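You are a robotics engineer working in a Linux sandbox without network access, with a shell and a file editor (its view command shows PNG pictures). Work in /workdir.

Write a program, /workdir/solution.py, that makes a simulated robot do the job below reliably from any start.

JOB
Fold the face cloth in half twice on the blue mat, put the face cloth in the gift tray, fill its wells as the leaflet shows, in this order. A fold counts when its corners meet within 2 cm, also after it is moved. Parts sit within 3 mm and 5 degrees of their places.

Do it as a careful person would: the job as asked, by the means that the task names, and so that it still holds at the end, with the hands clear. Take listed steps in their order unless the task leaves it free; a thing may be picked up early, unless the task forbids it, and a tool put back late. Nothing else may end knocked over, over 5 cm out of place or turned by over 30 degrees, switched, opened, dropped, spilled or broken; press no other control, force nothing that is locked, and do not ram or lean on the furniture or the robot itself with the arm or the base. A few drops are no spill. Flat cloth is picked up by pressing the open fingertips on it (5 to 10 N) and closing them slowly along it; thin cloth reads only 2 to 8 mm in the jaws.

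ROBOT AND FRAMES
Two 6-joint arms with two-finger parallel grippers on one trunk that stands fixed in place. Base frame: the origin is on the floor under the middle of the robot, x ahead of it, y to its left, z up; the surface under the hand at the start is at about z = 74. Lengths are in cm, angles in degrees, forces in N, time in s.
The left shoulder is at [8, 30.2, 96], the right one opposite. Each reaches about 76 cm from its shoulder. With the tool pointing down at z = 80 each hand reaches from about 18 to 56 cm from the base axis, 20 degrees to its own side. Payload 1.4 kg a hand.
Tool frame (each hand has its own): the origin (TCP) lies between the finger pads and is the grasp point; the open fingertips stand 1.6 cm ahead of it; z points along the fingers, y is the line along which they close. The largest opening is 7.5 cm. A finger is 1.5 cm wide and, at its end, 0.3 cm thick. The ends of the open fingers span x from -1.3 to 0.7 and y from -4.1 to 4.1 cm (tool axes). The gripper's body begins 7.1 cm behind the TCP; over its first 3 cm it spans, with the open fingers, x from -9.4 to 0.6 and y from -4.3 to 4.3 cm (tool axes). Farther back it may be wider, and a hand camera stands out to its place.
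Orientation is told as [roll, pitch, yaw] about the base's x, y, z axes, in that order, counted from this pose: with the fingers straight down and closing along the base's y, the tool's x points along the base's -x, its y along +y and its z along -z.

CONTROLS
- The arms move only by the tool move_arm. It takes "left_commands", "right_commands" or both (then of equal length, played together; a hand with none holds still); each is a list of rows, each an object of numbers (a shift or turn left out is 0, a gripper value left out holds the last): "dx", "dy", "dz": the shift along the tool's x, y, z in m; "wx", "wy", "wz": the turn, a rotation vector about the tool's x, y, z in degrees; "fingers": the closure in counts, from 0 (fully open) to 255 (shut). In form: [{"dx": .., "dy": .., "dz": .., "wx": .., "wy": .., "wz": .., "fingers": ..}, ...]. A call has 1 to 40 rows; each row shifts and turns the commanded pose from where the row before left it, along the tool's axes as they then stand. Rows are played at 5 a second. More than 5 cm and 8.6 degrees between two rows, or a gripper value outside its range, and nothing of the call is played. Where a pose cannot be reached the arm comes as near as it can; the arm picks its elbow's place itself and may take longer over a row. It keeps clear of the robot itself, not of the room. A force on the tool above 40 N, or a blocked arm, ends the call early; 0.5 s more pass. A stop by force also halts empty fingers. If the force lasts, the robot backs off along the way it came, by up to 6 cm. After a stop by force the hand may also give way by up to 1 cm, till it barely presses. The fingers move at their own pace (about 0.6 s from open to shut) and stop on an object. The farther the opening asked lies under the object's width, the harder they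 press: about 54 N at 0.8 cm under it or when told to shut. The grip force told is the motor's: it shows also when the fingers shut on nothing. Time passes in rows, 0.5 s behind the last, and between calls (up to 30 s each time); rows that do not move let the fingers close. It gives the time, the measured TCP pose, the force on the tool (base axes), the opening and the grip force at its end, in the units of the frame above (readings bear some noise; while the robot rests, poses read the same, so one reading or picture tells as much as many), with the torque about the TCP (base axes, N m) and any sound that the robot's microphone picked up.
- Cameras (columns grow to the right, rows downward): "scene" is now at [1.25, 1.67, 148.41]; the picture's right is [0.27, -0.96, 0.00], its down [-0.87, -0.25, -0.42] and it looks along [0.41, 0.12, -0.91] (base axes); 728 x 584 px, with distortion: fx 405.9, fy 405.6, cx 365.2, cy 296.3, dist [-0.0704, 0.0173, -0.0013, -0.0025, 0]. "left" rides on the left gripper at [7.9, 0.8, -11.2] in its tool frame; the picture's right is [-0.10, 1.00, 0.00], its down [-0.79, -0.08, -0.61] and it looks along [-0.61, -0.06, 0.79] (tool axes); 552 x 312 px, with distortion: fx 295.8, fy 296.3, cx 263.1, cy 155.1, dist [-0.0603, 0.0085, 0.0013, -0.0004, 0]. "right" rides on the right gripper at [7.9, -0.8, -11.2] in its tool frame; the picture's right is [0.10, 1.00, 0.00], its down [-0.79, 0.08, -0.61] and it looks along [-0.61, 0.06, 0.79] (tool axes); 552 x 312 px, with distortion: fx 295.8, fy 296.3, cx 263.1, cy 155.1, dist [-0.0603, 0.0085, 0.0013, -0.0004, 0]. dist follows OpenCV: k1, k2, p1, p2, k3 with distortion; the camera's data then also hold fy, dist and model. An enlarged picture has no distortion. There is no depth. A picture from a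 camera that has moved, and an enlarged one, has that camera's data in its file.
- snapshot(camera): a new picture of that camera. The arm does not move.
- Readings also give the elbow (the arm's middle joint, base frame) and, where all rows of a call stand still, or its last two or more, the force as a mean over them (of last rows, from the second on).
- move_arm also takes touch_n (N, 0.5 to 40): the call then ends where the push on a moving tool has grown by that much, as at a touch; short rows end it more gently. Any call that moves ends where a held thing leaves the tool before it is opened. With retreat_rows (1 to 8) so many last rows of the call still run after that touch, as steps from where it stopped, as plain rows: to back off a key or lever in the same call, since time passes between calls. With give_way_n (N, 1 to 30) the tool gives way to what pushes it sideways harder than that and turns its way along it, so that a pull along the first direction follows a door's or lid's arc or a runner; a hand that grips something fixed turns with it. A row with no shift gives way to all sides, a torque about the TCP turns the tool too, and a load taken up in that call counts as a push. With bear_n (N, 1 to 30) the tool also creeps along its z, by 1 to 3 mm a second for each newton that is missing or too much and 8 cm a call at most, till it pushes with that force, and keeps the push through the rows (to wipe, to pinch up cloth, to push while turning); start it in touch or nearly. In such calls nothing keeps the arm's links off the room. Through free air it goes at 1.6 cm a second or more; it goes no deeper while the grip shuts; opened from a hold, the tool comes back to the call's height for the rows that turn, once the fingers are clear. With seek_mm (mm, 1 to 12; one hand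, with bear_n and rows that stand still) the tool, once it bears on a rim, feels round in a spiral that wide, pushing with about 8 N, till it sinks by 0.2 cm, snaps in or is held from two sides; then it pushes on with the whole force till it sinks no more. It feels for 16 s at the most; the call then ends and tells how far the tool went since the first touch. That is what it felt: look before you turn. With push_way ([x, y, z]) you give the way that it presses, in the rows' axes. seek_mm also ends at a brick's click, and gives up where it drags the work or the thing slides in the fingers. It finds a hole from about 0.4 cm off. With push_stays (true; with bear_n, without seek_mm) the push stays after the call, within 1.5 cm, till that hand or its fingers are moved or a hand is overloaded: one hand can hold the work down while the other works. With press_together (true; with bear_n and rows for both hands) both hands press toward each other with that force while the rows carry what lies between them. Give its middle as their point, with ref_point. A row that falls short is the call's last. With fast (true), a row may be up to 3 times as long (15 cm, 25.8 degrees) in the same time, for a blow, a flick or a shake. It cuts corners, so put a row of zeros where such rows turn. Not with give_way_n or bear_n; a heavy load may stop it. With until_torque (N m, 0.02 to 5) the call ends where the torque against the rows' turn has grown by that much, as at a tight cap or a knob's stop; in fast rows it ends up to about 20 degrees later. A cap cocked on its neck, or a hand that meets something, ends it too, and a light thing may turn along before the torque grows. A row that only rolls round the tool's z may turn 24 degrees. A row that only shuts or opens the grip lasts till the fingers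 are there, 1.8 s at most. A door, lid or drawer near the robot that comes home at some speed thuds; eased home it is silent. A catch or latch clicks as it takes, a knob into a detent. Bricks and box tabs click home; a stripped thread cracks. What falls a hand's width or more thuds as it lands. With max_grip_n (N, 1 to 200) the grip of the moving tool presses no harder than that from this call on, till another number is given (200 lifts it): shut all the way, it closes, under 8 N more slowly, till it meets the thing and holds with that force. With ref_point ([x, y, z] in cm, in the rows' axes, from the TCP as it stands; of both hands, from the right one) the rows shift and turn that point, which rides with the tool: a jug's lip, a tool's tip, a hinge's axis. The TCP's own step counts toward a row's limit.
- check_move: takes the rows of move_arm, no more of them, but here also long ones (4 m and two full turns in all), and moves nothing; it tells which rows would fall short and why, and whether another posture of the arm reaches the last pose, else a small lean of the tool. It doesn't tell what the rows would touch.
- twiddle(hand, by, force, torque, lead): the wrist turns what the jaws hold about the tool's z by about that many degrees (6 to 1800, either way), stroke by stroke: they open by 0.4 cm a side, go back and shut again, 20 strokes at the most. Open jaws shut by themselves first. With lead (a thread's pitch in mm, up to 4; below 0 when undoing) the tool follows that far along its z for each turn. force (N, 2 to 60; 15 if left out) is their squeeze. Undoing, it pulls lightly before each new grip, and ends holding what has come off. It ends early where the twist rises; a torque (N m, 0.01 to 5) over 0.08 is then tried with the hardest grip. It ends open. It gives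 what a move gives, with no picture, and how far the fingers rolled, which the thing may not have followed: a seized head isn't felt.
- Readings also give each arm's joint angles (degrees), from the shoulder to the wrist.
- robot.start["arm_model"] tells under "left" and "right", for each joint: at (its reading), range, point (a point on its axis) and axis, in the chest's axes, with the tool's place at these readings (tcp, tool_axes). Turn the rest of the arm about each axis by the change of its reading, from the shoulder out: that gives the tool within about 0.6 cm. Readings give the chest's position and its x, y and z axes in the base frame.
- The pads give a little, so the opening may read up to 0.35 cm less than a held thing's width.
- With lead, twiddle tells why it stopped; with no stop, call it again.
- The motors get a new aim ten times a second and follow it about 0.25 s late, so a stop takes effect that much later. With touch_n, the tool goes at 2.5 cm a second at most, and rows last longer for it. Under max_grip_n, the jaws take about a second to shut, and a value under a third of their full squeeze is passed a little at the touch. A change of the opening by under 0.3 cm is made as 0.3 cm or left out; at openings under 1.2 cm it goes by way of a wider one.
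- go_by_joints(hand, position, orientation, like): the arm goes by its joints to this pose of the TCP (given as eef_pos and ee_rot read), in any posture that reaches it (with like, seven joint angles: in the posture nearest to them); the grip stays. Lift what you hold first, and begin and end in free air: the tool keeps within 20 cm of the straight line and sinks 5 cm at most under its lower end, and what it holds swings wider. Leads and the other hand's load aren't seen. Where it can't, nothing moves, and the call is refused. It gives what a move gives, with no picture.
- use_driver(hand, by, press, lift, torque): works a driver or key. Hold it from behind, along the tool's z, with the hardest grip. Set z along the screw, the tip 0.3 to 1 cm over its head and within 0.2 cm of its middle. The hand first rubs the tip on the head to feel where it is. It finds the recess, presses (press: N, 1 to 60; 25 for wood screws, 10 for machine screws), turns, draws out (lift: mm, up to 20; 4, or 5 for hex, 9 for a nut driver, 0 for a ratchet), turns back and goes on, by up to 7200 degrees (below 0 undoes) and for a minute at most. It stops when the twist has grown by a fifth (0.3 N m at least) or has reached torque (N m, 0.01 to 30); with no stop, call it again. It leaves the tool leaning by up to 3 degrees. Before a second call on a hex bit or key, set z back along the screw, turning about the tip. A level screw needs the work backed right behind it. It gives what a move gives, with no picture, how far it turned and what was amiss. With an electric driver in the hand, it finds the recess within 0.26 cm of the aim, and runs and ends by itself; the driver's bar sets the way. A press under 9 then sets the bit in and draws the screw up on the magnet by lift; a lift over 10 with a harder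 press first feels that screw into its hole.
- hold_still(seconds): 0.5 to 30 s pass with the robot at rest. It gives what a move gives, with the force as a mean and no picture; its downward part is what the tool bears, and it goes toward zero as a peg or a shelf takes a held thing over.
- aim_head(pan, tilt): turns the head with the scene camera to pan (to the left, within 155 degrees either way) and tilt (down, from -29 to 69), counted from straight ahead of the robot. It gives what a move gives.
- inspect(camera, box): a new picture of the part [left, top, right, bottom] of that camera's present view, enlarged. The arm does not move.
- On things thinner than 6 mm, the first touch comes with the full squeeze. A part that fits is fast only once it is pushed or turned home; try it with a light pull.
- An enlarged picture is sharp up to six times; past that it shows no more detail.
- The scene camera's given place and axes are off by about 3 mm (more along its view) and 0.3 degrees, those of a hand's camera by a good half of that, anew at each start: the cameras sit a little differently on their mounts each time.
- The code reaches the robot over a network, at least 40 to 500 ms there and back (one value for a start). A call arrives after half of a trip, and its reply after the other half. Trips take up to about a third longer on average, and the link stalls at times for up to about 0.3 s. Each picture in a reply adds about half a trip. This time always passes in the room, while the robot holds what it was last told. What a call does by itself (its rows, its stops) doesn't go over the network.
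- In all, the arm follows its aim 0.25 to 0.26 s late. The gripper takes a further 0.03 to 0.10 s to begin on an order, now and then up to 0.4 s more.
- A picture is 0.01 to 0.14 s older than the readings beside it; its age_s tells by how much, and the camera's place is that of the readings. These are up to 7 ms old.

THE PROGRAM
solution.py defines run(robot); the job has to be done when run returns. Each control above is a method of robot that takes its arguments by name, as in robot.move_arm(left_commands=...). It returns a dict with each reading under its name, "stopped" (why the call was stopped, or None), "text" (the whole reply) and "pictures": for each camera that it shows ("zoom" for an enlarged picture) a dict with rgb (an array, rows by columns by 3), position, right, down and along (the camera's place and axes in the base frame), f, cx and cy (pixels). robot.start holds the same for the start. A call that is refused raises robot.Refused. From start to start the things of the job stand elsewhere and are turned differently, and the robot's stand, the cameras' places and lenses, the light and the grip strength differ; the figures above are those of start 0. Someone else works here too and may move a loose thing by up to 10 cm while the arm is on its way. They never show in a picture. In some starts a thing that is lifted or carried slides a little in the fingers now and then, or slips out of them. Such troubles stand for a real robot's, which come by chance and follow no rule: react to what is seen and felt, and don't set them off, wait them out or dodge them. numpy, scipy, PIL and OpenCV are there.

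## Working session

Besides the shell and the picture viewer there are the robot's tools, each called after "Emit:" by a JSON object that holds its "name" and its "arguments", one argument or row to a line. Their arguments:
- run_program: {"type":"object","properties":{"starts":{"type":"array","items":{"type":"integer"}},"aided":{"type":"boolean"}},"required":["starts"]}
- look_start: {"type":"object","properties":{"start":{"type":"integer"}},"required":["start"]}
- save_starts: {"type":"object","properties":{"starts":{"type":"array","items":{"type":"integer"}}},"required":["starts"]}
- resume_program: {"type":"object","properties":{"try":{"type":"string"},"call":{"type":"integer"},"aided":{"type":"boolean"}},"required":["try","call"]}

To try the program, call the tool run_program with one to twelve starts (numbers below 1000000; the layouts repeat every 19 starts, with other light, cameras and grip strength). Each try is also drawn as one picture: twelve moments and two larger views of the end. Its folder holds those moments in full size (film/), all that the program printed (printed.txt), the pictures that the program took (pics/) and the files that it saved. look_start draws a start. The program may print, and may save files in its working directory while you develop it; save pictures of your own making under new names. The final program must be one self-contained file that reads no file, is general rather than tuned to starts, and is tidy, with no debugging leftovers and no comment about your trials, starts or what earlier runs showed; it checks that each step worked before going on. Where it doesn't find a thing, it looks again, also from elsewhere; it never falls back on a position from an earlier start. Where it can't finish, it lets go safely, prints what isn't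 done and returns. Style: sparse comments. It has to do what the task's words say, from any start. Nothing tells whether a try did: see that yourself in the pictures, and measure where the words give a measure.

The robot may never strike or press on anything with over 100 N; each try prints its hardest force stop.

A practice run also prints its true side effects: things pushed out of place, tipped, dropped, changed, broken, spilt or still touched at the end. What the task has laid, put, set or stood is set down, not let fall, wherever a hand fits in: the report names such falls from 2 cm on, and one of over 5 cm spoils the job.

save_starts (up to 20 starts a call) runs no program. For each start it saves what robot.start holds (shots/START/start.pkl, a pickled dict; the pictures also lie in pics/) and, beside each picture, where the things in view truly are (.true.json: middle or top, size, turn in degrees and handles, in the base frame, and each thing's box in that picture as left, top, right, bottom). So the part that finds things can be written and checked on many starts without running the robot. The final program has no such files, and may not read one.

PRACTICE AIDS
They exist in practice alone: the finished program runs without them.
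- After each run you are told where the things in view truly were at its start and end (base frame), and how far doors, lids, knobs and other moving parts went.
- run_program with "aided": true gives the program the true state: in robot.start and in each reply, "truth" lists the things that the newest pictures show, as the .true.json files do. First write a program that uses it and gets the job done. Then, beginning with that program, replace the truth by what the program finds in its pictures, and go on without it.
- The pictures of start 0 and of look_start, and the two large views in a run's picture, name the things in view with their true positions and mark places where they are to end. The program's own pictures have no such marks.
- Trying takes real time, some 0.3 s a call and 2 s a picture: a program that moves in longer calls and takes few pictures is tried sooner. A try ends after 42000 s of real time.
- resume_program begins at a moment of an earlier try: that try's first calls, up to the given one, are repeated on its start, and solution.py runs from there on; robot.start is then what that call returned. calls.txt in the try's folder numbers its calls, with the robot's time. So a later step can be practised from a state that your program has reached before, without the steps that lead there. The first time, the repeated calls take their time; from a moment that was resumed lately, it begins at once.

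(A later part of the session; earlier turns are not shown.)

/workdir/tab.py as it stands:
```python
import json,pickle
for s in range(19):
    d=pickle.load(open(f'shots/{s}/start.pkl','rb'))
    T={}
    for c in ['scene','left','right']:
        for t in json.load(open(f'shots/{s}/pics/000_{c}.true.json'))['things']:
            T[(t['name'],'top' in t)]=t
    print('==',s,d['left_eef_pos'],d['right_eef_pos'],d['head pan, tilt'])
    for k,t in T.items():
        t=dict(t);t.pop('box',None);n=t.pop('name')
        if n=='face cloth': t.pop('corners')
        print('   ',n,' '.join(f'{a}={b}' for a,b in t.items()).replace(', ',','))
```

View /workdir/pics/a.png

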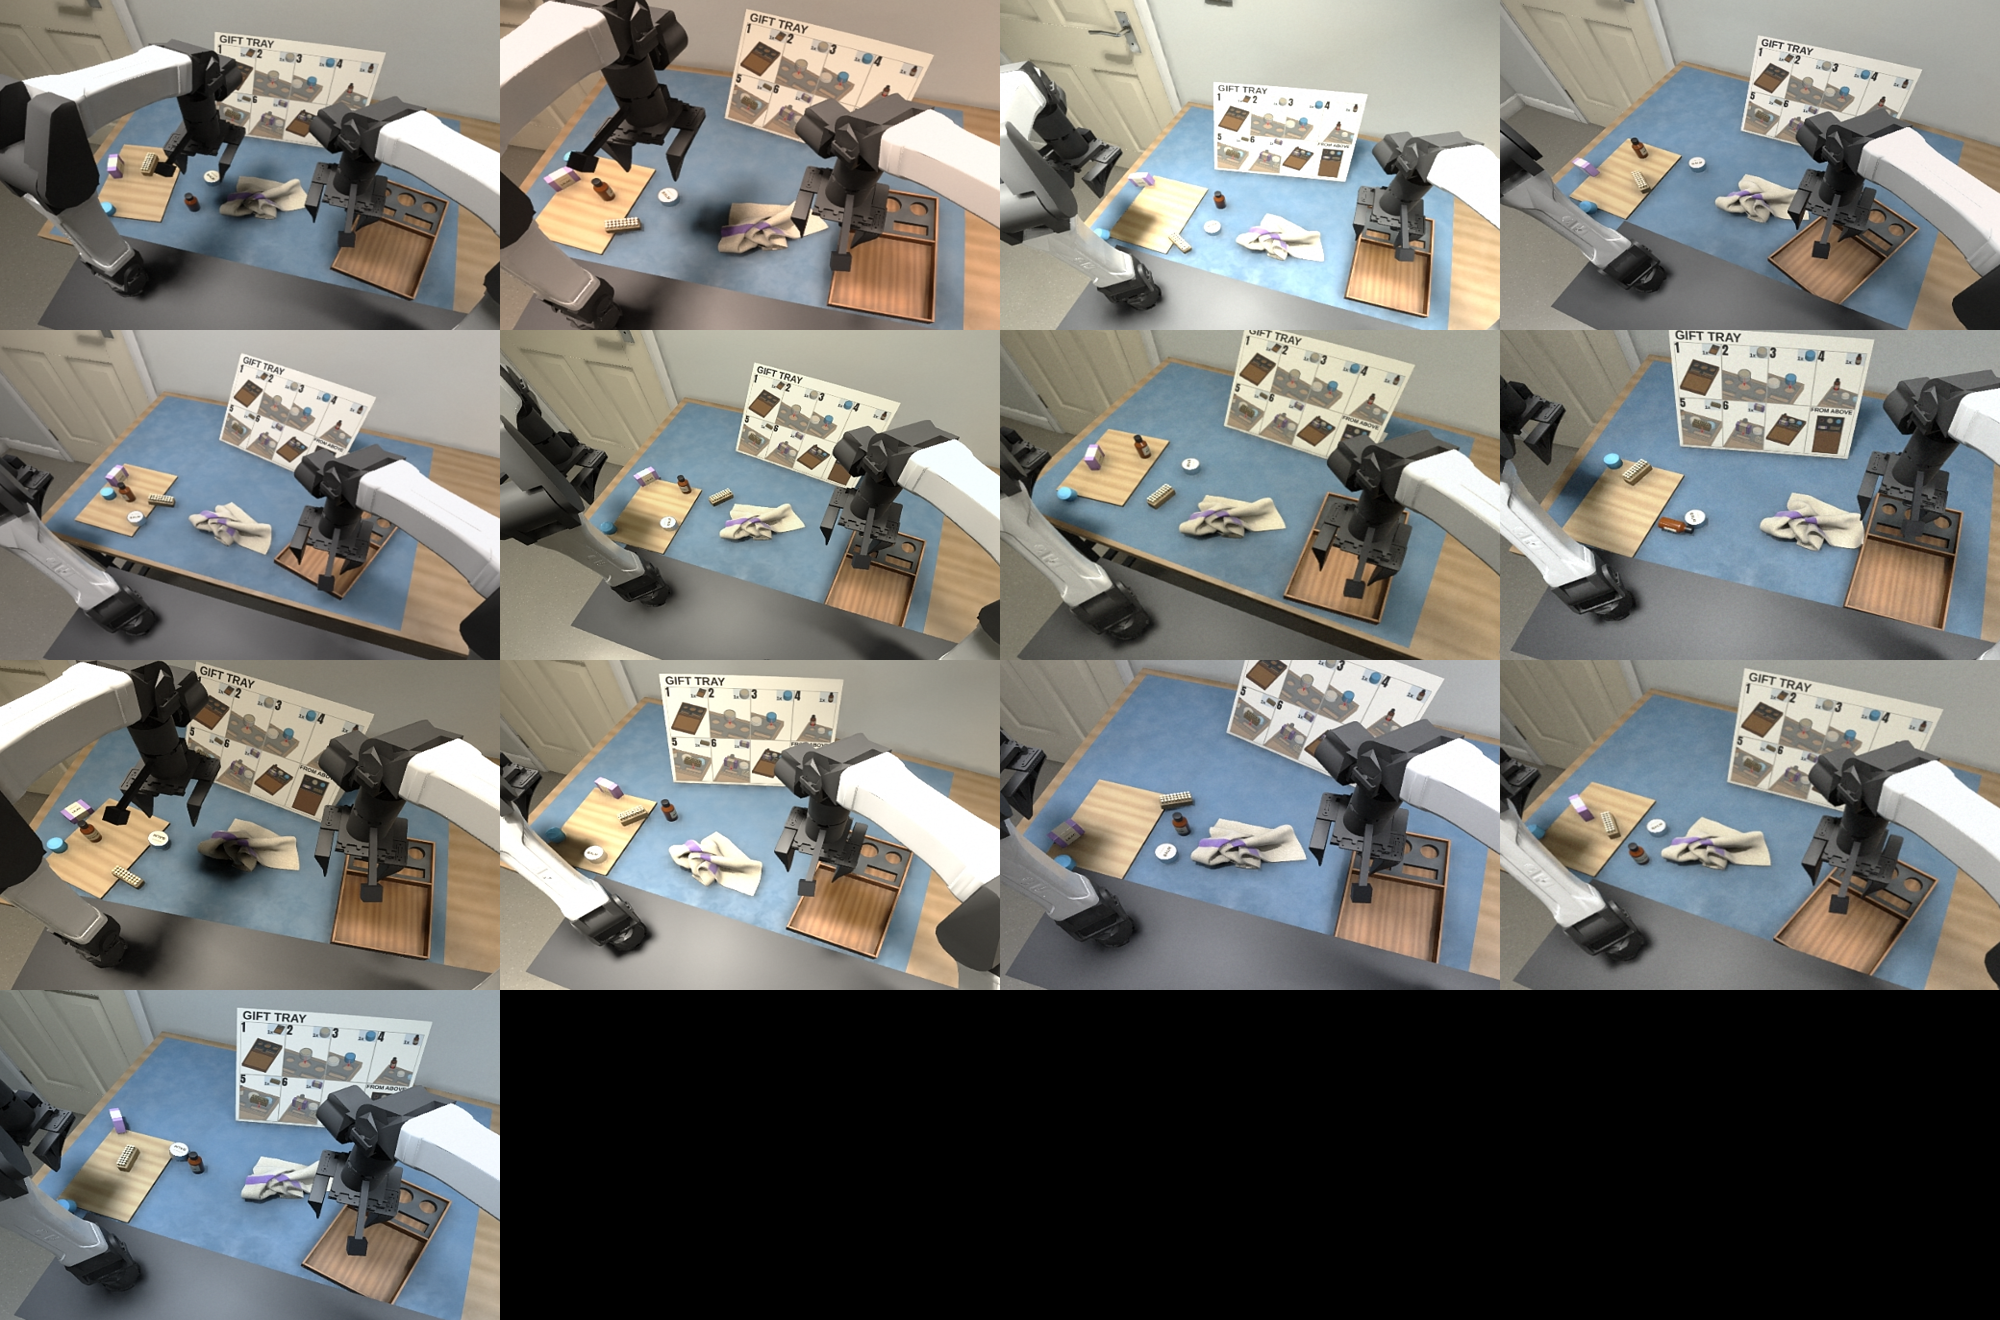

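```bash
mkdir -p /workdir/src /workdir/tools; cd /workdir
cat > src/a_geom.py <<'E'
import cv2
import numpy as np
from scipy import ndimage as ndi
from scipy.optimize import least_squares
from scipy.spatial.transform import Rotation

UP = np.array([0.0, 0.0, 1.0])
DOWN_POSE = np.diag([-1.0, 1.0, -1.0])


def unit(v):
    v = np.asarray(v, float)
    return v / max(np.linalg.norm(v), 1e-9)


def dist(a, b):
    return float(np.linalg.norm(np.asarray(a, float) - np.asarray(b, float)))


def wrap(angle, period=360.0):
    return (angle + period / 2) % period - period / 2


def heading(v):
    return float(np.degrees(np.arctan2(v[1], v[0])))


def way(angle):
    a = np.radians(angle)
    return np.array([np.cos(a), np.sin(a), 0.0])


def at(xy, z):
    return np.array([xy[0], xy[1], z], float)


def turn(axis, angle):
    return Rotation.from_rotvec(unit(axis) * np.radians(angle)).as_matrix()


def from_rotvec(v):
    return Rotation.from_rotvec(np.radians(v)).as_matrix()


def to_rotvec(R):
    return np.degrees(Rotation.from_matrix(R).as_rotvec())


def from_rpy(rpy):
    return Rotation.from_euler('xyz', rpy, degrees=True).as_matrix() @ DOWN_POSE


def to_rpy(R):
    return Rotation.from_matrix(R @ DOWN_POSE).as_euler('xyz', degrees=True)


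class View:
    """A picture with its camera."""

    def __init__(self, pic):
        self.rgb = pic['rgb']
        self.pos = np.array(pic['position'], float)
        u, _, vt = np.linalg.svd(np.array([pic['right'], pic['down'], pic['along']], float).T)
        self.R = u @ vt
        self.f = np.array([pic['f'], pic.get('fy', pic['f'])], float)
        self.c = np.array([pic['cx'], pic['cy']], float)
        self.dist = np.array(pic.get('dist', np.zeros(5)), float)
        self.h, self.w = self.rgb.shape[:2]

    def _distort(self, x, y):
        k1, k2, p1, p2, k3 = self.dist
        r2 = np.minimum(x * x + y * y, 2.0)
        k = 1 + r2 * (k1 + r2 * (k2 + r2 * k3))
        return (x * k + 2 * p1 * x * y + p2 * (r2 + 2 * x * x),
                y * k + p1 * (r2 + 2 * y * y) + 2 * p2 * x * y)

    def project(self, points):
        q = (np.asarray(points, float) - self.pos) @ self.R
        z = np.maximum(q[..., 2], 1e-3)
        return np.stack(self._distort(q[..., 0] / z, q[..., 1] / z), -1) * self.f + self.c

    def rays(self, px):
        n = (np.asarray(px, float) - self.c) / self.f
        p = n.copy()
        for _ in range(6 if self.dist.any() else 0):
            p += n - np.stack(self._distort(p[..., 0], p[..., 1]), -1)
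        return np.concatenate([p, np.ones_like(p[..., :1])], -1) @ self.R.T

    def on_level(self, px, z):
        d = self.rays(px)
        return self.pos + d * ((z - self.pos[2]) / np.minimum(d[..., 2], -1e-3))[..., None]
E
cat > src/b_kin.py <<'E'


class Kinematics:
    """Closed-form joint angles of one arm, with the link sizes taken from the robot's arm model."""

    def __init__(self, model, chest):
        pts = np.array(model['point'], float) + chest
        axes = np.array(model['axis'], float)
        q = np.array(model['at'], float)
        tcp = np.array(model['tcp'], float) + chest
        tool = np.array(model['tool_axes'], float).T
        self.limits = np.array(model['range'], float)[[0, 1, 3, 4, 5, 6]]
        self.sign = np.sign(axes[0][2])
        self.base = pts[0][:2]
        self.shoulder = np.array([dist(pts[1][:2], self.base), pts[1][2]])
        self.upper, self.fore = dist(pts[1], pts[3]), dist(pts[3], pts[4])
        fore = pts[4] - pts[3]
        self.crook = q[1] + q[3] - np.degrees(np.arctan2(fore @ way(self.sign * q[0]), fore[2]))
        wrist = pts[5] + axes[5] * ((pts[6] - pts[5]) @ axes[5])
        self.link = dist(wrist, pts[4])
        self.wrist = tool.T @ (wrist - tcp)

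    def joints(self, p, R):
        """Joint angles and the elbow's place; the elbow angle goes below its range beyond reach."""
        w = p + R @ self.wrist
        az = heading(w[:2] - self.base)
        out, side = way(az), way(az + 90)
        z = R[:, 2]
        pitch = np.arctan2(z @ out, z[2]) % (2 * np.pi)
        bend = np.degrees(np.arcsin(np.clip(z @ side, -1, 1)))
        r = dist(w[:2], self.base) - self.link * np.sin(pitch) - self.shoulder[0]
        h = w[2] - self.link * np.cos(pitch) - self.shoulder[1]
        span = np.hypot(r, h)
        cos = (span ** 2 - self.upper ** 2 - self.fore ** 2) / (2 * self.upper * self.fore)
        elbow = np.arccos(np.clip(cos, -1, 1))
        lift = np.arctan2(r, h) - np.arctan2(self.fore * np.sin(elbow), self.upper + self.fore * np.cos(elbow))
        q2, q3 = np.degrees(lift), np.degrees(elbow) + self.crook
        across = unit(side - z * (side @ z))
        roll = np.degrees(np.arctan2(np.cross(across, R[:, 1]) @ z, across @ R[:, 1]))
        q = np.array([self.sign * az, q2, q3, np.degrees(pitch) - q2 - q3,
                      90 + self.sign * -bend, self.sign * roll])
        return q, span

    def margin(self, p, R):
        """How far, in degrees, the nearest joint is from its end; below zero when out of reach."""
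        q, span = self.joints(p, R)
        room = np.minimum(q - self.limits[:, 0], self.limits[:, 1] - q).min()
        return min(room, 6.0 * (self.upper + self.fore - 1.0 - span))
E
cat > tools/t1.py <<'E'
import pickle
exec(open('src/a_geom.py').read()+open('src/b_kin.py').read())
np.set_printoptions(precision=2,suppress=True)
for s in (0,1,9):
    d=pickle.load(open(f'shots/{s}/start.pkl','rb'))
    for h in('left','right'):
        k=Kinematics(d['arm_model'][h],np.array(d['chest position']))
        print(h,k.joints(np.array(d[h+'_eef_pos']),from_rpy(d[h+'_ee_rot']))[0],d[h+'_joint angles'],k.wrist,k.link,k.crook,k.upper,k.fore,k.shoulder)
E
python3 tools/t1.py
```

```text
left [-7.16 15.19 91.97 72.7  90.28 -7.46] [-7.2, 15.2, 0.0, 92.0, 72.6, 90.2, -7.5] [ -4.41   0.   -16.63] 7.39990817080359 13.755384911469775 26.401318148910676 25.224916253577533 [ 2.   95.98]
right [49.88 28.63 73.13 77.86 89.68 49.68] [49.9, 28.6, 0.0, 73.3, 77.7, 89.6, 49.6] [ -4.4    0.   -16.62] 7.398681457040432 13.755913677743507 26.398628752266653 25.22071172667417 [ 2.   95.98]
left [-54.63   3.09  93.81  82.87  90.54 -54.23] [-54.7, 3.2, 0.0, 93.8, 82.9, 90.5, -54.3] [ -4.4    0.   -16.62] 7.403483869358676 13.760093691217861 26.40021401428405 25.225879568411482 [ 2. 96.]
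right [47.81 24.76 78.98 75.96 89.59 47.51] [47.9, 24.7, 0.0, 79.1, 75.9, 89.6, 47.6] [ -4.4   -0.   -16.63] 7.401059788137695 13.747280325257222 26.404403041917078 25.218574503726416 [ 2. 96.]
left [-78.28  16.68  85.63  77.37  90.38 -77.98] [-78.3, 16.7, 0.0, 85.6, 77.4, 90.3, -78.0] [ -4.4   -0.   -16.63] 7.404616403461606 13.759110126905213 26.398177967427984 25.227986443630428 [ 2.   96.02]
right [52.88 34.62 64.06 81.08 90.32 52.47] [52.9, 34.6, 0.0, 64.0, 81.2, 90.3, 52.5] [ -4.4    0.   -16.62] 7.40667083580268 13.776550632222452 26.395122655521035 25.22157211594868 [ 2.01 96.02]
```

```bash
cd /workdir; cat > tools/build.sh <<'E'
#!/bin/bash
# usage: build.sh files...   (concatenate into solution.py)
cd /workdir; cat "$@" > solution.py; python3 -m py_compile solution.py && wc -l solution.py
E
chmod +x tools/build.sh; mkdir -p exp; cat > exp/e1.py <<'E'

import pickle,time
np.set_printoptions(precision=2,suppress=True,linewidth=150)
def rows(p0,Ra,p1,Rb,step=3.,ast=7.):
    rv=to_rotvec(Ra.T@Rb)
    n=int(max(1,np.ceil(np.linalg.norm(p1-p0)/step),np.ceil(np.linalg.norm(rv)/ast)))
    out=[];R=Ra
    for i in range(n):
        d=R.T@(p1-p0)/n/100; w=rv/n
        out.append(dict(dx=d[0],dy=d[1],dz=d[2],wx=w[0],wy=w[1],wz=w[2]))
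        R=R@from_rotvec(w)
    return out
def run(robot):
    s=robot.start
    cmd={h:(np.array(s[h+'_eef_pos']),from_rpy(s[h+'_ee_rot'])) for h in('left','right')}
    log=[]
    def go(h,p,rpy=(0,0,0),step=3,**kw):
        t=time.time()
        p=np.array(p,float);R=from_rpy(rpy)
        r=robot.move_arm(**{h+'_commands':rows(*cmd[h],p,R,step)},**kw)
        cmd[h]=(p,R)
        print(h,p,'err',np.array(r[h+'_eef_pos'])-p,np.array(r[h+'_ee_rot'])-rpy,'F',r[h+'_force'],r['stopped'],'t',r['time'],'real %.1f'%(time.time()-t))
        return r
    def pics(h,r):
        a=robot.snapshot(camera=h)['pictures'][h]
        px=sc.project(np.array(r[h+'_eef_pos']))
        b=robot.inspect(camera='scene',box=[int(px[0]-60),int(px[1]-48),int(px[0]+60),int(px[1]+48)])['pictures']['zoom']
        log.append((h,{k:v for k,v in r.items() if k!='pictures'},a,b))
    go('left',[18,55,101])
    robot.aim_head(pan=0,tilt=60)
    sc=View(robot.snapshot(camera='scene')['pictures']['scene'])
    for p,rpy in (([50,-9,90],(0,0,0)),([50,-9,83],(0,0,0)),([50,-5,83],(0,0,0)),([50,-9,83],(0,0,0)),([50,-9,83],(0,0,60)),([50,-9,83],(0,0,100)),([50,-9,83],(0,-25,90)),([52,-9,83],(0,-25,20)),([42,-9,83],(0,0,0))):
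        r=go('right',p,rpy); pics('right',r)
    for i in range(6): go('right',[42,-9+0.1*i,83])
    for i in range(6): go('right',[42+.1*i,-8.5,83])
    for i in range(6): go('right',[42.5,-8.5,83+.1*i])
    go('right',[32,8,83])
    go('right',[32,8,77.5])
    for z in (77,76.5,76,75.7,75.4,75.1,74.8,74.5,74.2,73.9): r=go('right',[32,8,z])
    pics('right',r)
    r=go('right',[32,8,80])
    r=go('right',[32,8,73],step=.3,touch_n=4);print(r['text'])
    r=robot.move_arm(right_commands=[{}]*3);print(r['right_eef_pos'],r['right_force'])
    r=robot.move_arm(right_commands=[{'dz':-.03}]);print(r['right_eef_pos'],r['right_force'])
    pickle.dump(log,open('log.pkl','wb'))
E
tools/build.sh src/a_geom.py src/b_kin.py exp/e1.py
```

```text
184 solution.py
```

Emit:
{"name": "run_program", "arguments": {
  "starts": [0]
}}

```text
start 0: the program ran to its end; ended at 66 s after 66 calls; force stops 0; side effects: none; picture: runs/005_start0/film.png
truly, at the start (base frame, cm): face cloth middle [45.6, 27.1, 76.1], its own corners [[46.9, 34.5, 74.4], [40.1, 27.3, 74.3], [44.8, 13.0, 74.3], [54.4, 34.1, 74.4]], 34% lying open; blue mat top [57.2, 22.0, 74.0], turned 90.0 degrees; gift tray top [37.0, -9.7, 74.5], turned 95.0 degrees; gift tray middle [43.5, -9.1, 75.4], turned -85.0 degrees; bath oil bottle middle [40.7, 49.9, 78.7], turned -36.0 degrees; balm tin middle [43.1, 42.6, 75.4], turned 86.0 degrees; bath fizzer middle [44.4, 63.6, 76.5], turned 33.0 degrees; lilac soap middle [51.5, 64.0, 77.2], turned -8.0 degrees; nail brush middle [48.8, 44.1, 76.2], turned -83.0 degrees; goods board middle [40.9, 57.4, 74.4], turned -93.0 degrees
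truly, at the end (base frame, cm): face cloth middle [45.6, 27.1, 76.1], its own corners [[46.9, 34.5, 74.4], [40.1, 27.3, 74.3], [44.8, 13.0, 74.3], [54.4, 34.1, 74.4]], 34% lying open; blue mat top [57.2, 22.0, 74.0], turned 90.0 degrees; gift tray top [37.0, -9.7, 74.5], turned 95.0 degrees; gift tray middle [43.5, -9.1, 75.4], turned -85.0 degrees; bath oil bottle middle [40.7, 49.9, 78.7], turned -36.0 degrees; balm tin middle [43.1, 42.6, 75.4], turned 86.0 degrees; bath fizzer middle [44.4, 63.6, 76.5], turned 33.0 degrees; lilac soap middle [51.5, 64.0, 77.2], turned -8.0 degrees; nail brush middle [48.8, 44.1, 76.2], turned -83.0 degrees; goods board middle [40.9, 57.4, 74.4], turned -93.0 degrees
2.7, -5.3, -0.3] None t 48.2 real 4.2
right [32.   8.  77.5] err [-4.98  2.11  1.38] [ 0.5 -0.1  0.2] F [-1.1, -0.5, 1.4] None t 49.3 real 2.7
right [32.  8. 77.] err [-4.99  2.09  1.31] [ 0.4 -0.1  0.2] F [-0.5, -1.0, 1.3] None t 50.3 real 2.6
right [32.   8.  76.5] err [-4.99  2.03  1.34] [0.4 0.  0.2] F [0.2, 1.4, 0.7] None t 51.2 real 3.1
right [32.  8. 76.] err [-4.98  2.05  1.4 ] [ 0.4 -0.1  0.2] F [-0.1, -2.6, 1.3] None t 52.2 real 2.4
right [32.   8.  75.7] err [-4.93  2.07  1.34] [0.4 0.  0.1] F [-1.5, -0.8, 0.9] None t 53.2 real 2.4
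right [32.   8.  75.4] err [-4.93  2.07  1.36] [ 0.4 -0.1  0.1] F [0.6, 2.3, 0.3] None t 54.1 real 2.6
right [32.   8.  75.1] err [-4.92  2.05  1.36] [ 0.4 -0.1  0.1] F [1.3, 1.0, 1.2] None t 55.1 real 3.2
right [32.   8.  74.8] err [-4.93  2.05  1.38] [0.3 0.  0.1] F [-1.6, -1.7, 0.0] None t 56.1 real 2.8
right [32.   8.  74.5] err [-4.94  2.1   1.43] [0.5 0.  0.1] F [0.2, 1.1, 3.7] None t 57.1 real 2.8
right [32.   8.  74.2] err [-5.01  2.13  1.7 ] [0.5 0.2 0.1] F [1.3, 0.1, 5.6] None t 58.1 real 2.0
right [32.   8.  73.9] err [-5.06  2.12  1.91] [0.7 0.6 0.1] F [0.9, 0.4, 9.8] None t 59.0 real 2.1
right [32.  8. 80.] err [-4.98  2.    0.97] [0.4 0.3 0.2] F [0.4, -0.5, -1.8] None t 61.2 real 4.1
right [32.  8. 73.] err [-5.    2.03  6.56] [0.5 0.3 0.2] F [-0.4, -0.9, -0.5] stopped in row 8 (right hand): the force on the tool changed by as much as was asked; the commanded pose now lies on the row's line, as far along as the tool got t 63.5 real 6.5
time: 63.5
left_eef_pos: [17.97, 55.13, 100.94]
left_ee_rot: [0.5, 0.1, 0.1]
left_force: [-0.2, 0.3, 0.4]
left_ft_torque: [0.02, 0.01, 0.03]
left_opening: 7.5
left_gripper_force: 0.0
left_joint angles: [-56.7, 6.0, 0.0, 91.5, 82.1, 90.4, -56.6]
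left_elbow: [8.59, 33.99, 122.31]
right_eef_pos: [27.0, 10.03, 79.56]
right_ee_rot: [0.5, 0.3, 0.2]
right_force: [-0.4, -0.9, -0.5]
right_ft_torque: [0.0, 0.03, -0.01]
right_opening: 7.5
right_gripper_force: 0.0
right_joint angles: [57.4, 54.0, 0.0, 68.1, 57.6, 89.5, 57.3]
right_elbow: [18.61, -10.29, 111.49]
right joints allow a turn about the tool's z of: [60.0, -120.0]
chest position: [0.01, -0.0, 95.98]
chest axes: [[1.0, 0.0, 0.0], [0.0, 1.0, 0.0], [0.0, 0.0, 1.0]]
head pan, tilt: [0.1, 60.0]
stopped in row 8 (right hand): the force on the tool changed by as much as was asked; the commanded pose now lies on the row's line, as far along as the tool got
[27.02, 10.01, 79.54] [2.3, 2.2, -0.8]
[27.07, 9.98, 82.45] [3.7, 3.4, -1.5]
```

```bash
cd /workdir; head -32 runs/005_start0/printed.txt | cut -c1-170; ls runs/005_start0; python3 -c "
from PIL import Image
import pickle
L=pickle.load(open('runs/005_start0/log.pkl','rb'))
W=Image.new('RGB',(552*4,(312+440)*2))
for i,k in enumerate([0,1,4,5,6,7,8,9]):
    W.paste(Image.fromarray(L[k][2]['rgb']),(552*(i%4),752*(i//4)))
    W.paste(Image.fromarray(L[k][3]['rgb']).resize((552,440)),(552*(i%4),752*(i//4)+312))
W.save('pics/a.png')
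"
```

```text
left [ 18.  55. 101.] err [-0.07  0.09 -0.06] [0.6 0.1 0.2] F [-0.9, -2.9, -1.9] None t 2.7 real 5.1
right [50. -9. 90.] err [-4.37  2.26  0.92] [ 0.9 -1.5 -0.3] F [4.8, 3.3, 0.4] None t 6.9 real 4.6
right [50. -9. 83.] err [-5.05  1.91  1.05] [ 0.1  0.  -0.3] F [4.8, 2.9, -0.7] None t 9.0 real 2.5
right [50. -5. 83.] err [-4.79  2.    1.32] [ 0.6 -0.7  0.2] F [-4.8, -4.2, 0.8] None t 11.0 real 2.8
right [50. -9. 83.] err [-4.97  1.94  1.16] [ 0.1  0.  -0.3] F [5.8, 3.1, 0.1] None t 12.9 real 2.4
right [50. -9. 83.] err [-4.92  1.99  1.16] [ 0.1 -0.2 -0.1] F [5.3, 4.2, 0.0] None t 16.4 real 5.1
right [50. -9. 83.] err [-4.88  1.99  1.21] [ 0.  -0.1 -0.3] F [-3.9, -4.1, -0.5] None t 19.2 real 4.6
right [50. -9. 83.] err [-4.98  1.89  1.08] [-0.1  0.3  0.4] F [4.5, 2.1, -1.3] None t 21.6 real 4.0
right [52. -9. 83.] err [-4.87  2.08  1.34] [ 0.4 -0.5  0.4] F [-0.1, -0.5, 1.0] None t 25.2 real 6.6
right [42. -9. 83.] err [-4.76  2.03  1.24] [ 0.  -0.5  0.2] F [-3.6, -2.2, -0.3] None t 27.8 real 4.9
right [42. -9. 83.] err [-4.79  2.03  1.26] [ 0.  -0.4  0.2] F [0.0, -0.5, 0.2] None t 29.5 real 2.7
right [42.  -8.9 83. ] err [-4.83  1.96  1.2 ] [ 0.  -0.3  0.2] F [-2.7, -1.5, -0.6] None t 30.4 real 2.4
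right [42.  -8.8 83. ] err [-4.85  1.91  1.23] [ 0.  -0.3  0.3] F [-2.2, -1.5, -1.0] None t 31.4 real 2.1
right [42.  -8.7 83. ] err [-4.89  1.98  1.19] [-0.1 -0.3  0.3] F [-2.1, -2.3, 0.0] None t 32.4 real 2.2
right [42.  -8.6 83. ] err [-4.84  1.99  1.19] [ 0.  -0.4  0.3] F [-1.0, -1.7, 0.9] None t 33.4 real 2.2
right [42.  -8.5 83. ] err [-4.81  1.99  1.2 ] [ 0.  -0.4  0.3] F [-3.9, -2.8, -0.2] None t 34.3 real 2.9
right [42.  -8.5 83. ] err [-4.78  2.01  1.21] [ 0.  -0.4  0.3] F [-2.8, -3.0, 0.9] None t 35.3 real 1.9
right [42.1 -8.5 83. ] err [-4.88  2.01  1.21] [ 0.  -0.4  0.3] F [-1.8, -2.9, -0.4] None t 36.3 real 2.3
right [42.2 -8.5 83. ] err [-4.84  2.02  1.21] [ 0.  -0.4  0.2] F [-3.7, -2.4, 0.0] None t 37.2 real 2.5
right [42.3 -8.5 83. ] err [-4.82  2.02  1.27] [ 0.  -0.5  0.2] F [-3.5, -3.0, -0.3] None t 38.2 real 2.4
right [42.4 -8.5 83. ] err [-4.83  2.06  1.26] [ 0.  -0.4  0.1] F [-4.1, -2.5, -0.5] None t 39.1 real 2.3
right [42.5 -8.5 83. ] err [-4.86  1.99  1.19] [ 0.  -0.4  0. ] F [-3.0, -1.8, 0.9] None t 40.1 real 2.8
right [42.5 -8.5 83. ] err [-4.86  1.99  1.19] [ 0.  -0.4  0. ] F [-2.3, -2.1, -0.2] None t 41.1 real 1.8
right [42.5 -8.5 83.1] err [-4.87  2.07  1.15] [ 0.  -0.4  0.1] F [0.8, 0.6, 0.4] None t 42.0 real 1.9
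right [42.5 -8.5 83.2] err [-4.83  1.98  1.11] [-0.1 -0.3  0. ] F [-1.0, -0.8, -0.3] None t 43.0 real 2.0
right [42.5 -8.5 83.3] err [-4.85  2.01  1.03] [-0.1 -0.3  0. ] F [-0.5, 0.4, -0.4] None t 44.0 real 2.0
right [42.5 -8.5 83.4] err [-4.84  1.99  1.09] [-0.1 -0.2  0. ] F [-0.7, -1.4, -0.7] None t 45.0 real 2.3
right [42.5 -8.5 83.5] err [-4.9   1.99  1.02] [-0.2 -0.2  0. ] F [1.2, 0.4, -1.5] None t 46.0 real 3.1
right [32.  8. 83.] err [-4.98  2.03  1.24] [ 0.6 -0.2  0.3] F [-2.7, -5.3, -0.3] None t 48.2 real 4.2
right [32.   8.  77.5] err [-4.98  2.11  1.38] [ 0.5 -0.1  0.2] F [-1.1, -0.5, 1.4] None t 49.3 real 2.7
right [32.  8. 77.] err [-4.99  2.09  1.31] [ 0.4 -0.1  0.2] F [-0.5, -1.0, 1.3] None t 50.3 real 2.6
right [32.   8.  76.5] err [-4.99  2.03  1.34] [0.4 0.  0.2] F [0.2, 1.4, 0.7] None t 51.2 real 3.1
calls.txt
film
film.png
log.pkl
pics
printed.txt
solution.py
```

View /workdir/pics/a.png

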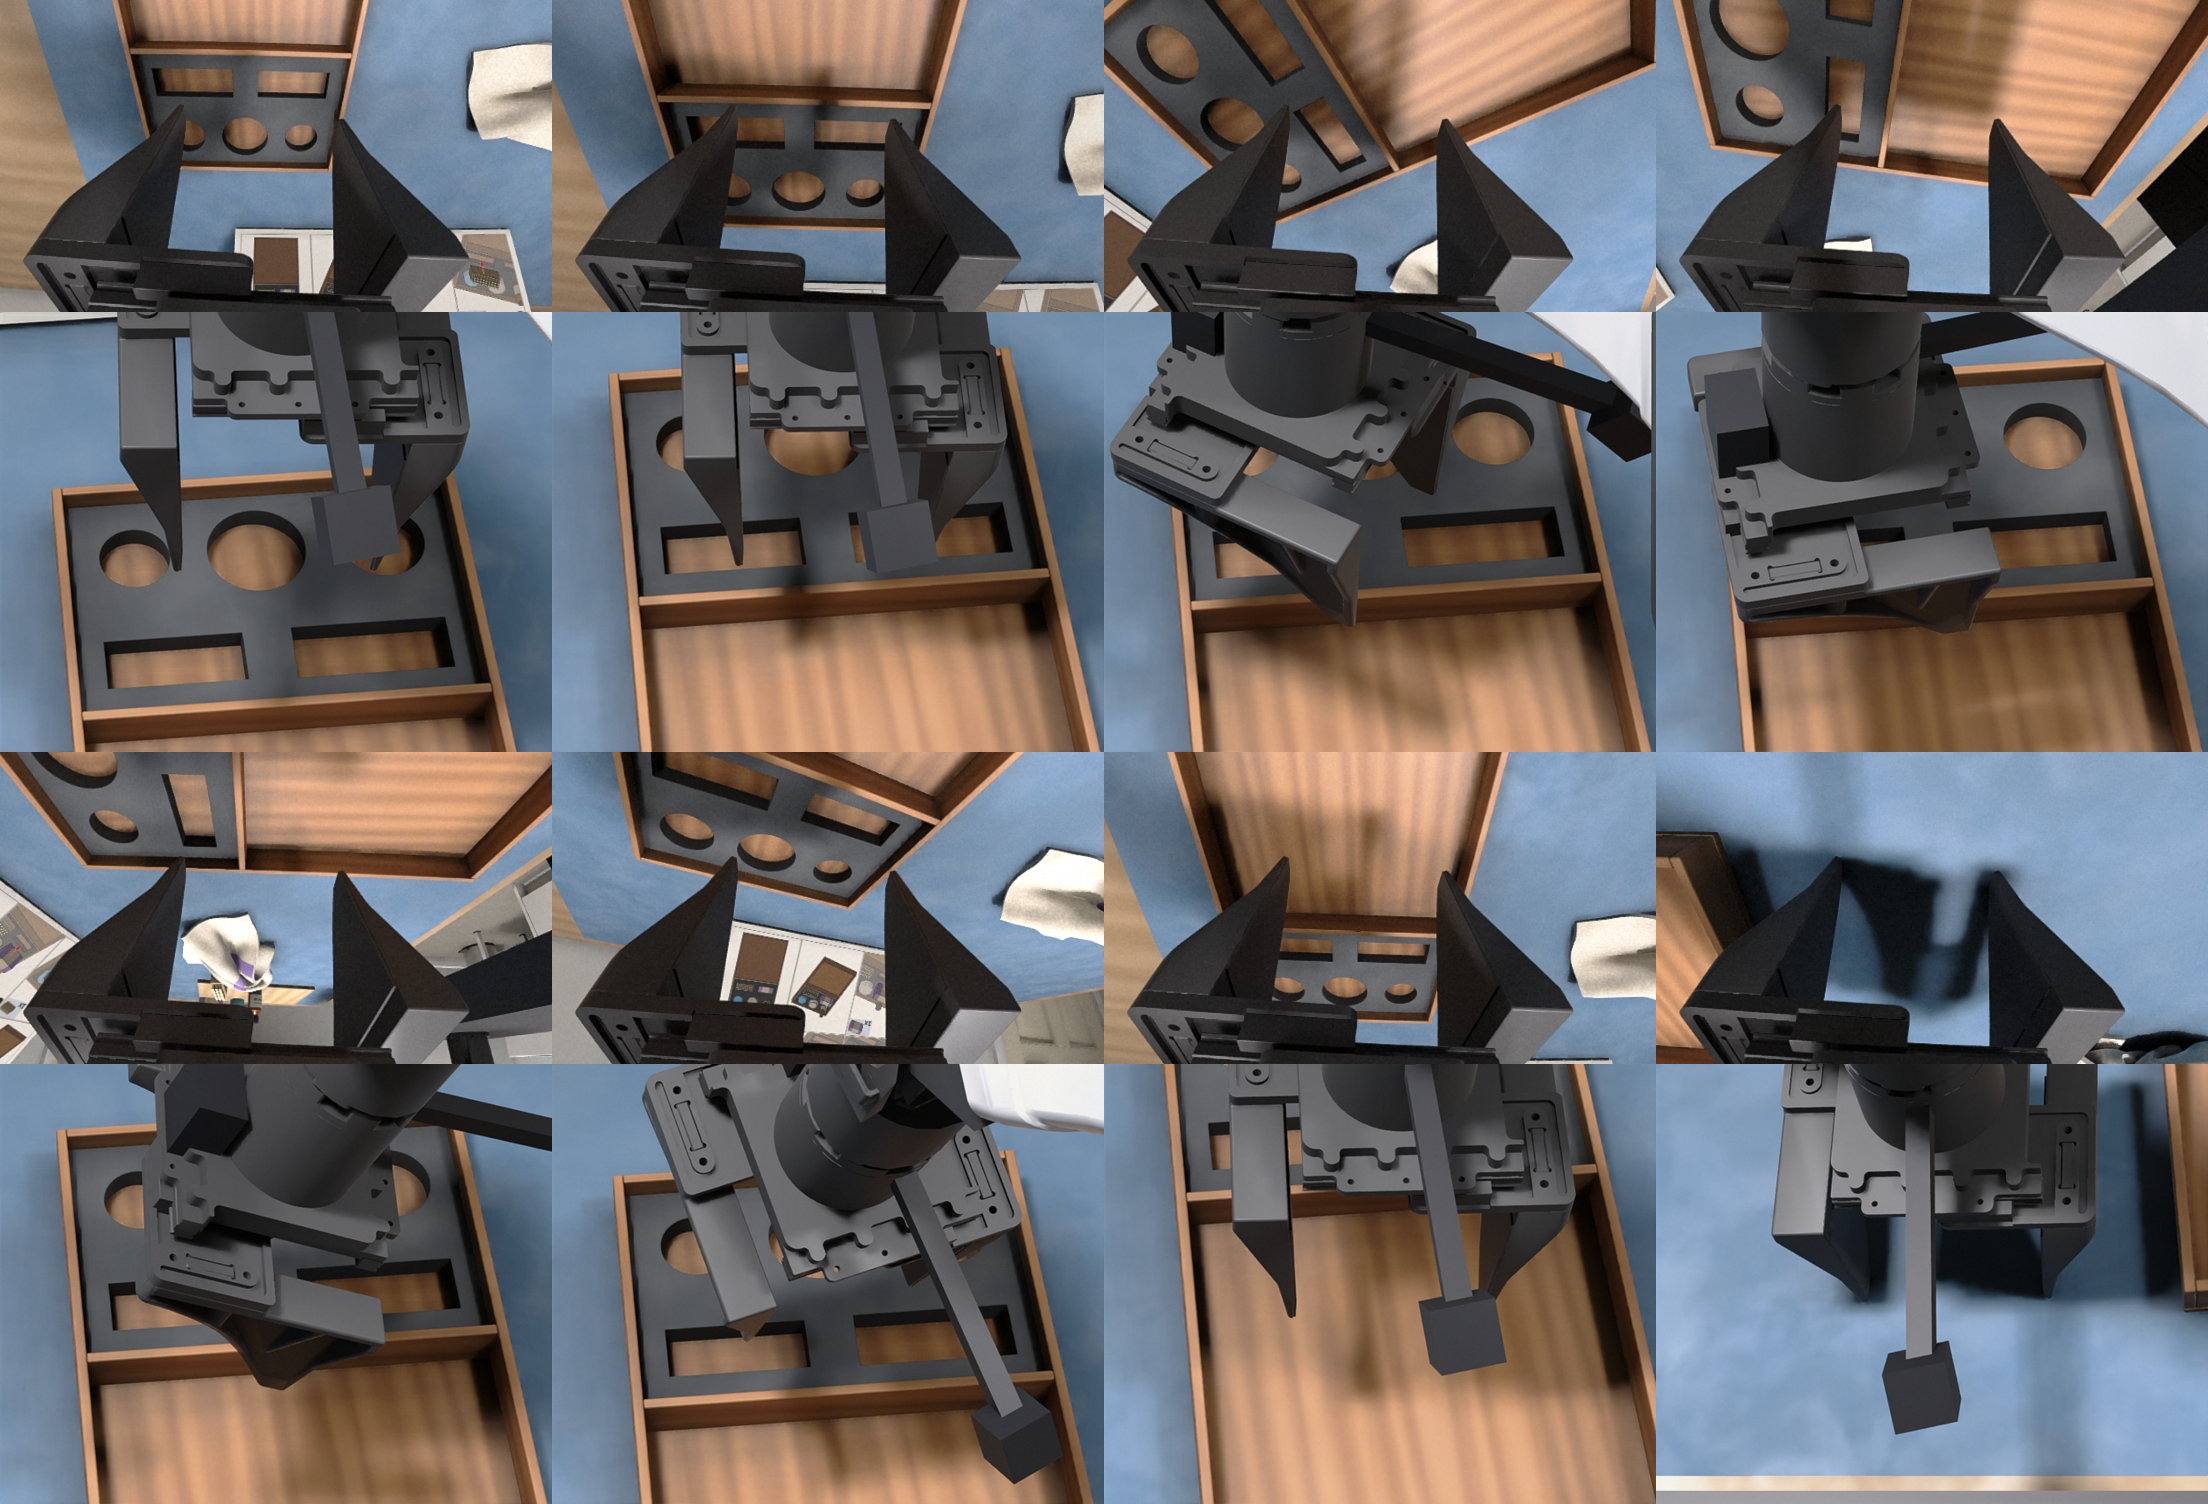

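```bash
cd /workdir; cat > tools/lib.py <<'E'
import json,pickle,glob,os,sys
from PIL import Image
def load(*fs):
    g=sys._getframe(1).f_globals
    for f in fs: exec(compile(open('/workdir/src/'+f+'.py').read(),f,'exec'),g)
def pic(path):
    import numpy as np
    d=json.load(open(path.replace('.png','.json'))); d['rgb']=np.array(Image.open(path).convert('RGB')); return d
def sheet(ims,cols,path='/workdir/pics/a.png',w=None):
    import numpy as np
    ims=[Image.fromarray(np.asarray(i)) if not isinstance(i,Image.Image) else i for i in ims]
    if w: ims=[i.resize((w,int(i.height*w/i.width)),Image.LANCZOS) for i in ims]
    W=max(i.width for i in ims);rows=[ims[k:k+cols] for k in range(0,len(ims),cols)]
    H=[max(i.height for i in r) for r in rows]
    S=Image.new('RGB',(W*min(cols,len(ims)),sum(H)))
    for j,r in enumerate(rows):
        for k,i in enumerate(r): S.paste(i,(W*k,sum(H[:j])))
    S.save(path)
E
cat > tools/t2.py <<'E'
import sys; sys.path.insert(0,'tools')
from lib import *
load('a_geom'); np.set_printoptions(precision=2,suppress=True)
v=View(pic('runs/004_start0/pics/011_zoom.png')); w=View(pic('runs/004_start0/pics/012_zoom.png'))
C=v.on_level([(258,33),(523,90),(531,553),(185,459)],76.8); print(C,C.mean(0))
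c=C.mean(0);u=unit(C[0]+C[1]-C[2]-C[3]);vv=np.cross(UP,u);print(heading(u))
def loc(px,z):
    p=w.on_level(np.array(px,float)-[728,0],z)-c; return np.c_[p@u,p@vv]
for z in (75.5,75.7,75.9):
    print(z,loc([(894,298),(1075,339),(1069,401),(886,360)],z).ravel(),loc([(1140,352),(1349,399),(1347,468),(1135,420)],z).ravel())
    print(loc([(885,122),(1388,228)],z).ravel())
print(loc([(892,319),(1066,357),(1138,371),(1339,417)],74.5).ravel())
print(loc([(846,380),(1392,505),(845,392),(1392,519)],76.8).ravel())
E
python3 tools/t2.py
```

```text
[[ 58.91   2.53  76.8 ]
 [ 60.5  -17.27  76.8 ]
 [ 28.   -20.01  76.8 ]
 [ 26.22  -0.02  76.8 ]] [43.41 -8.69 76.8 ]
4.639551186801141
75.5 [8.14 8.07 8.16 1.38 5.51 1.39 5.44 8.02] [ 8.24 -0.97  8.28 -8.41  5.43 -8.35  5.37 -0.96]
[16.1   9.44 16.23 -9.83]
75.7 [8.01 8.09 8.03 1.42 5.39 1.43 5.31 8.04] [ 8.11 -0.93  8.15 -8.35  5.31 -8.29  5.24 -0.92]
[15.95  9.45 16.08 -9.76]
75.9 [7.88 8.1  7.9  1.45 5.27 1.47 5.19 8.06] [ 7.98 -0.89  8.02 -8.29  5.19 -8.23  5.12 -0.88]
[15.8   9.46 15.93 -9.7 ]
[ 7.85  7.94  7.94  1.47  8.05 -1.16  8.06 -8.37]
[ 3.46  9.42  3.61 -9.46  2.97  9.38  3.08 -9.46]
```

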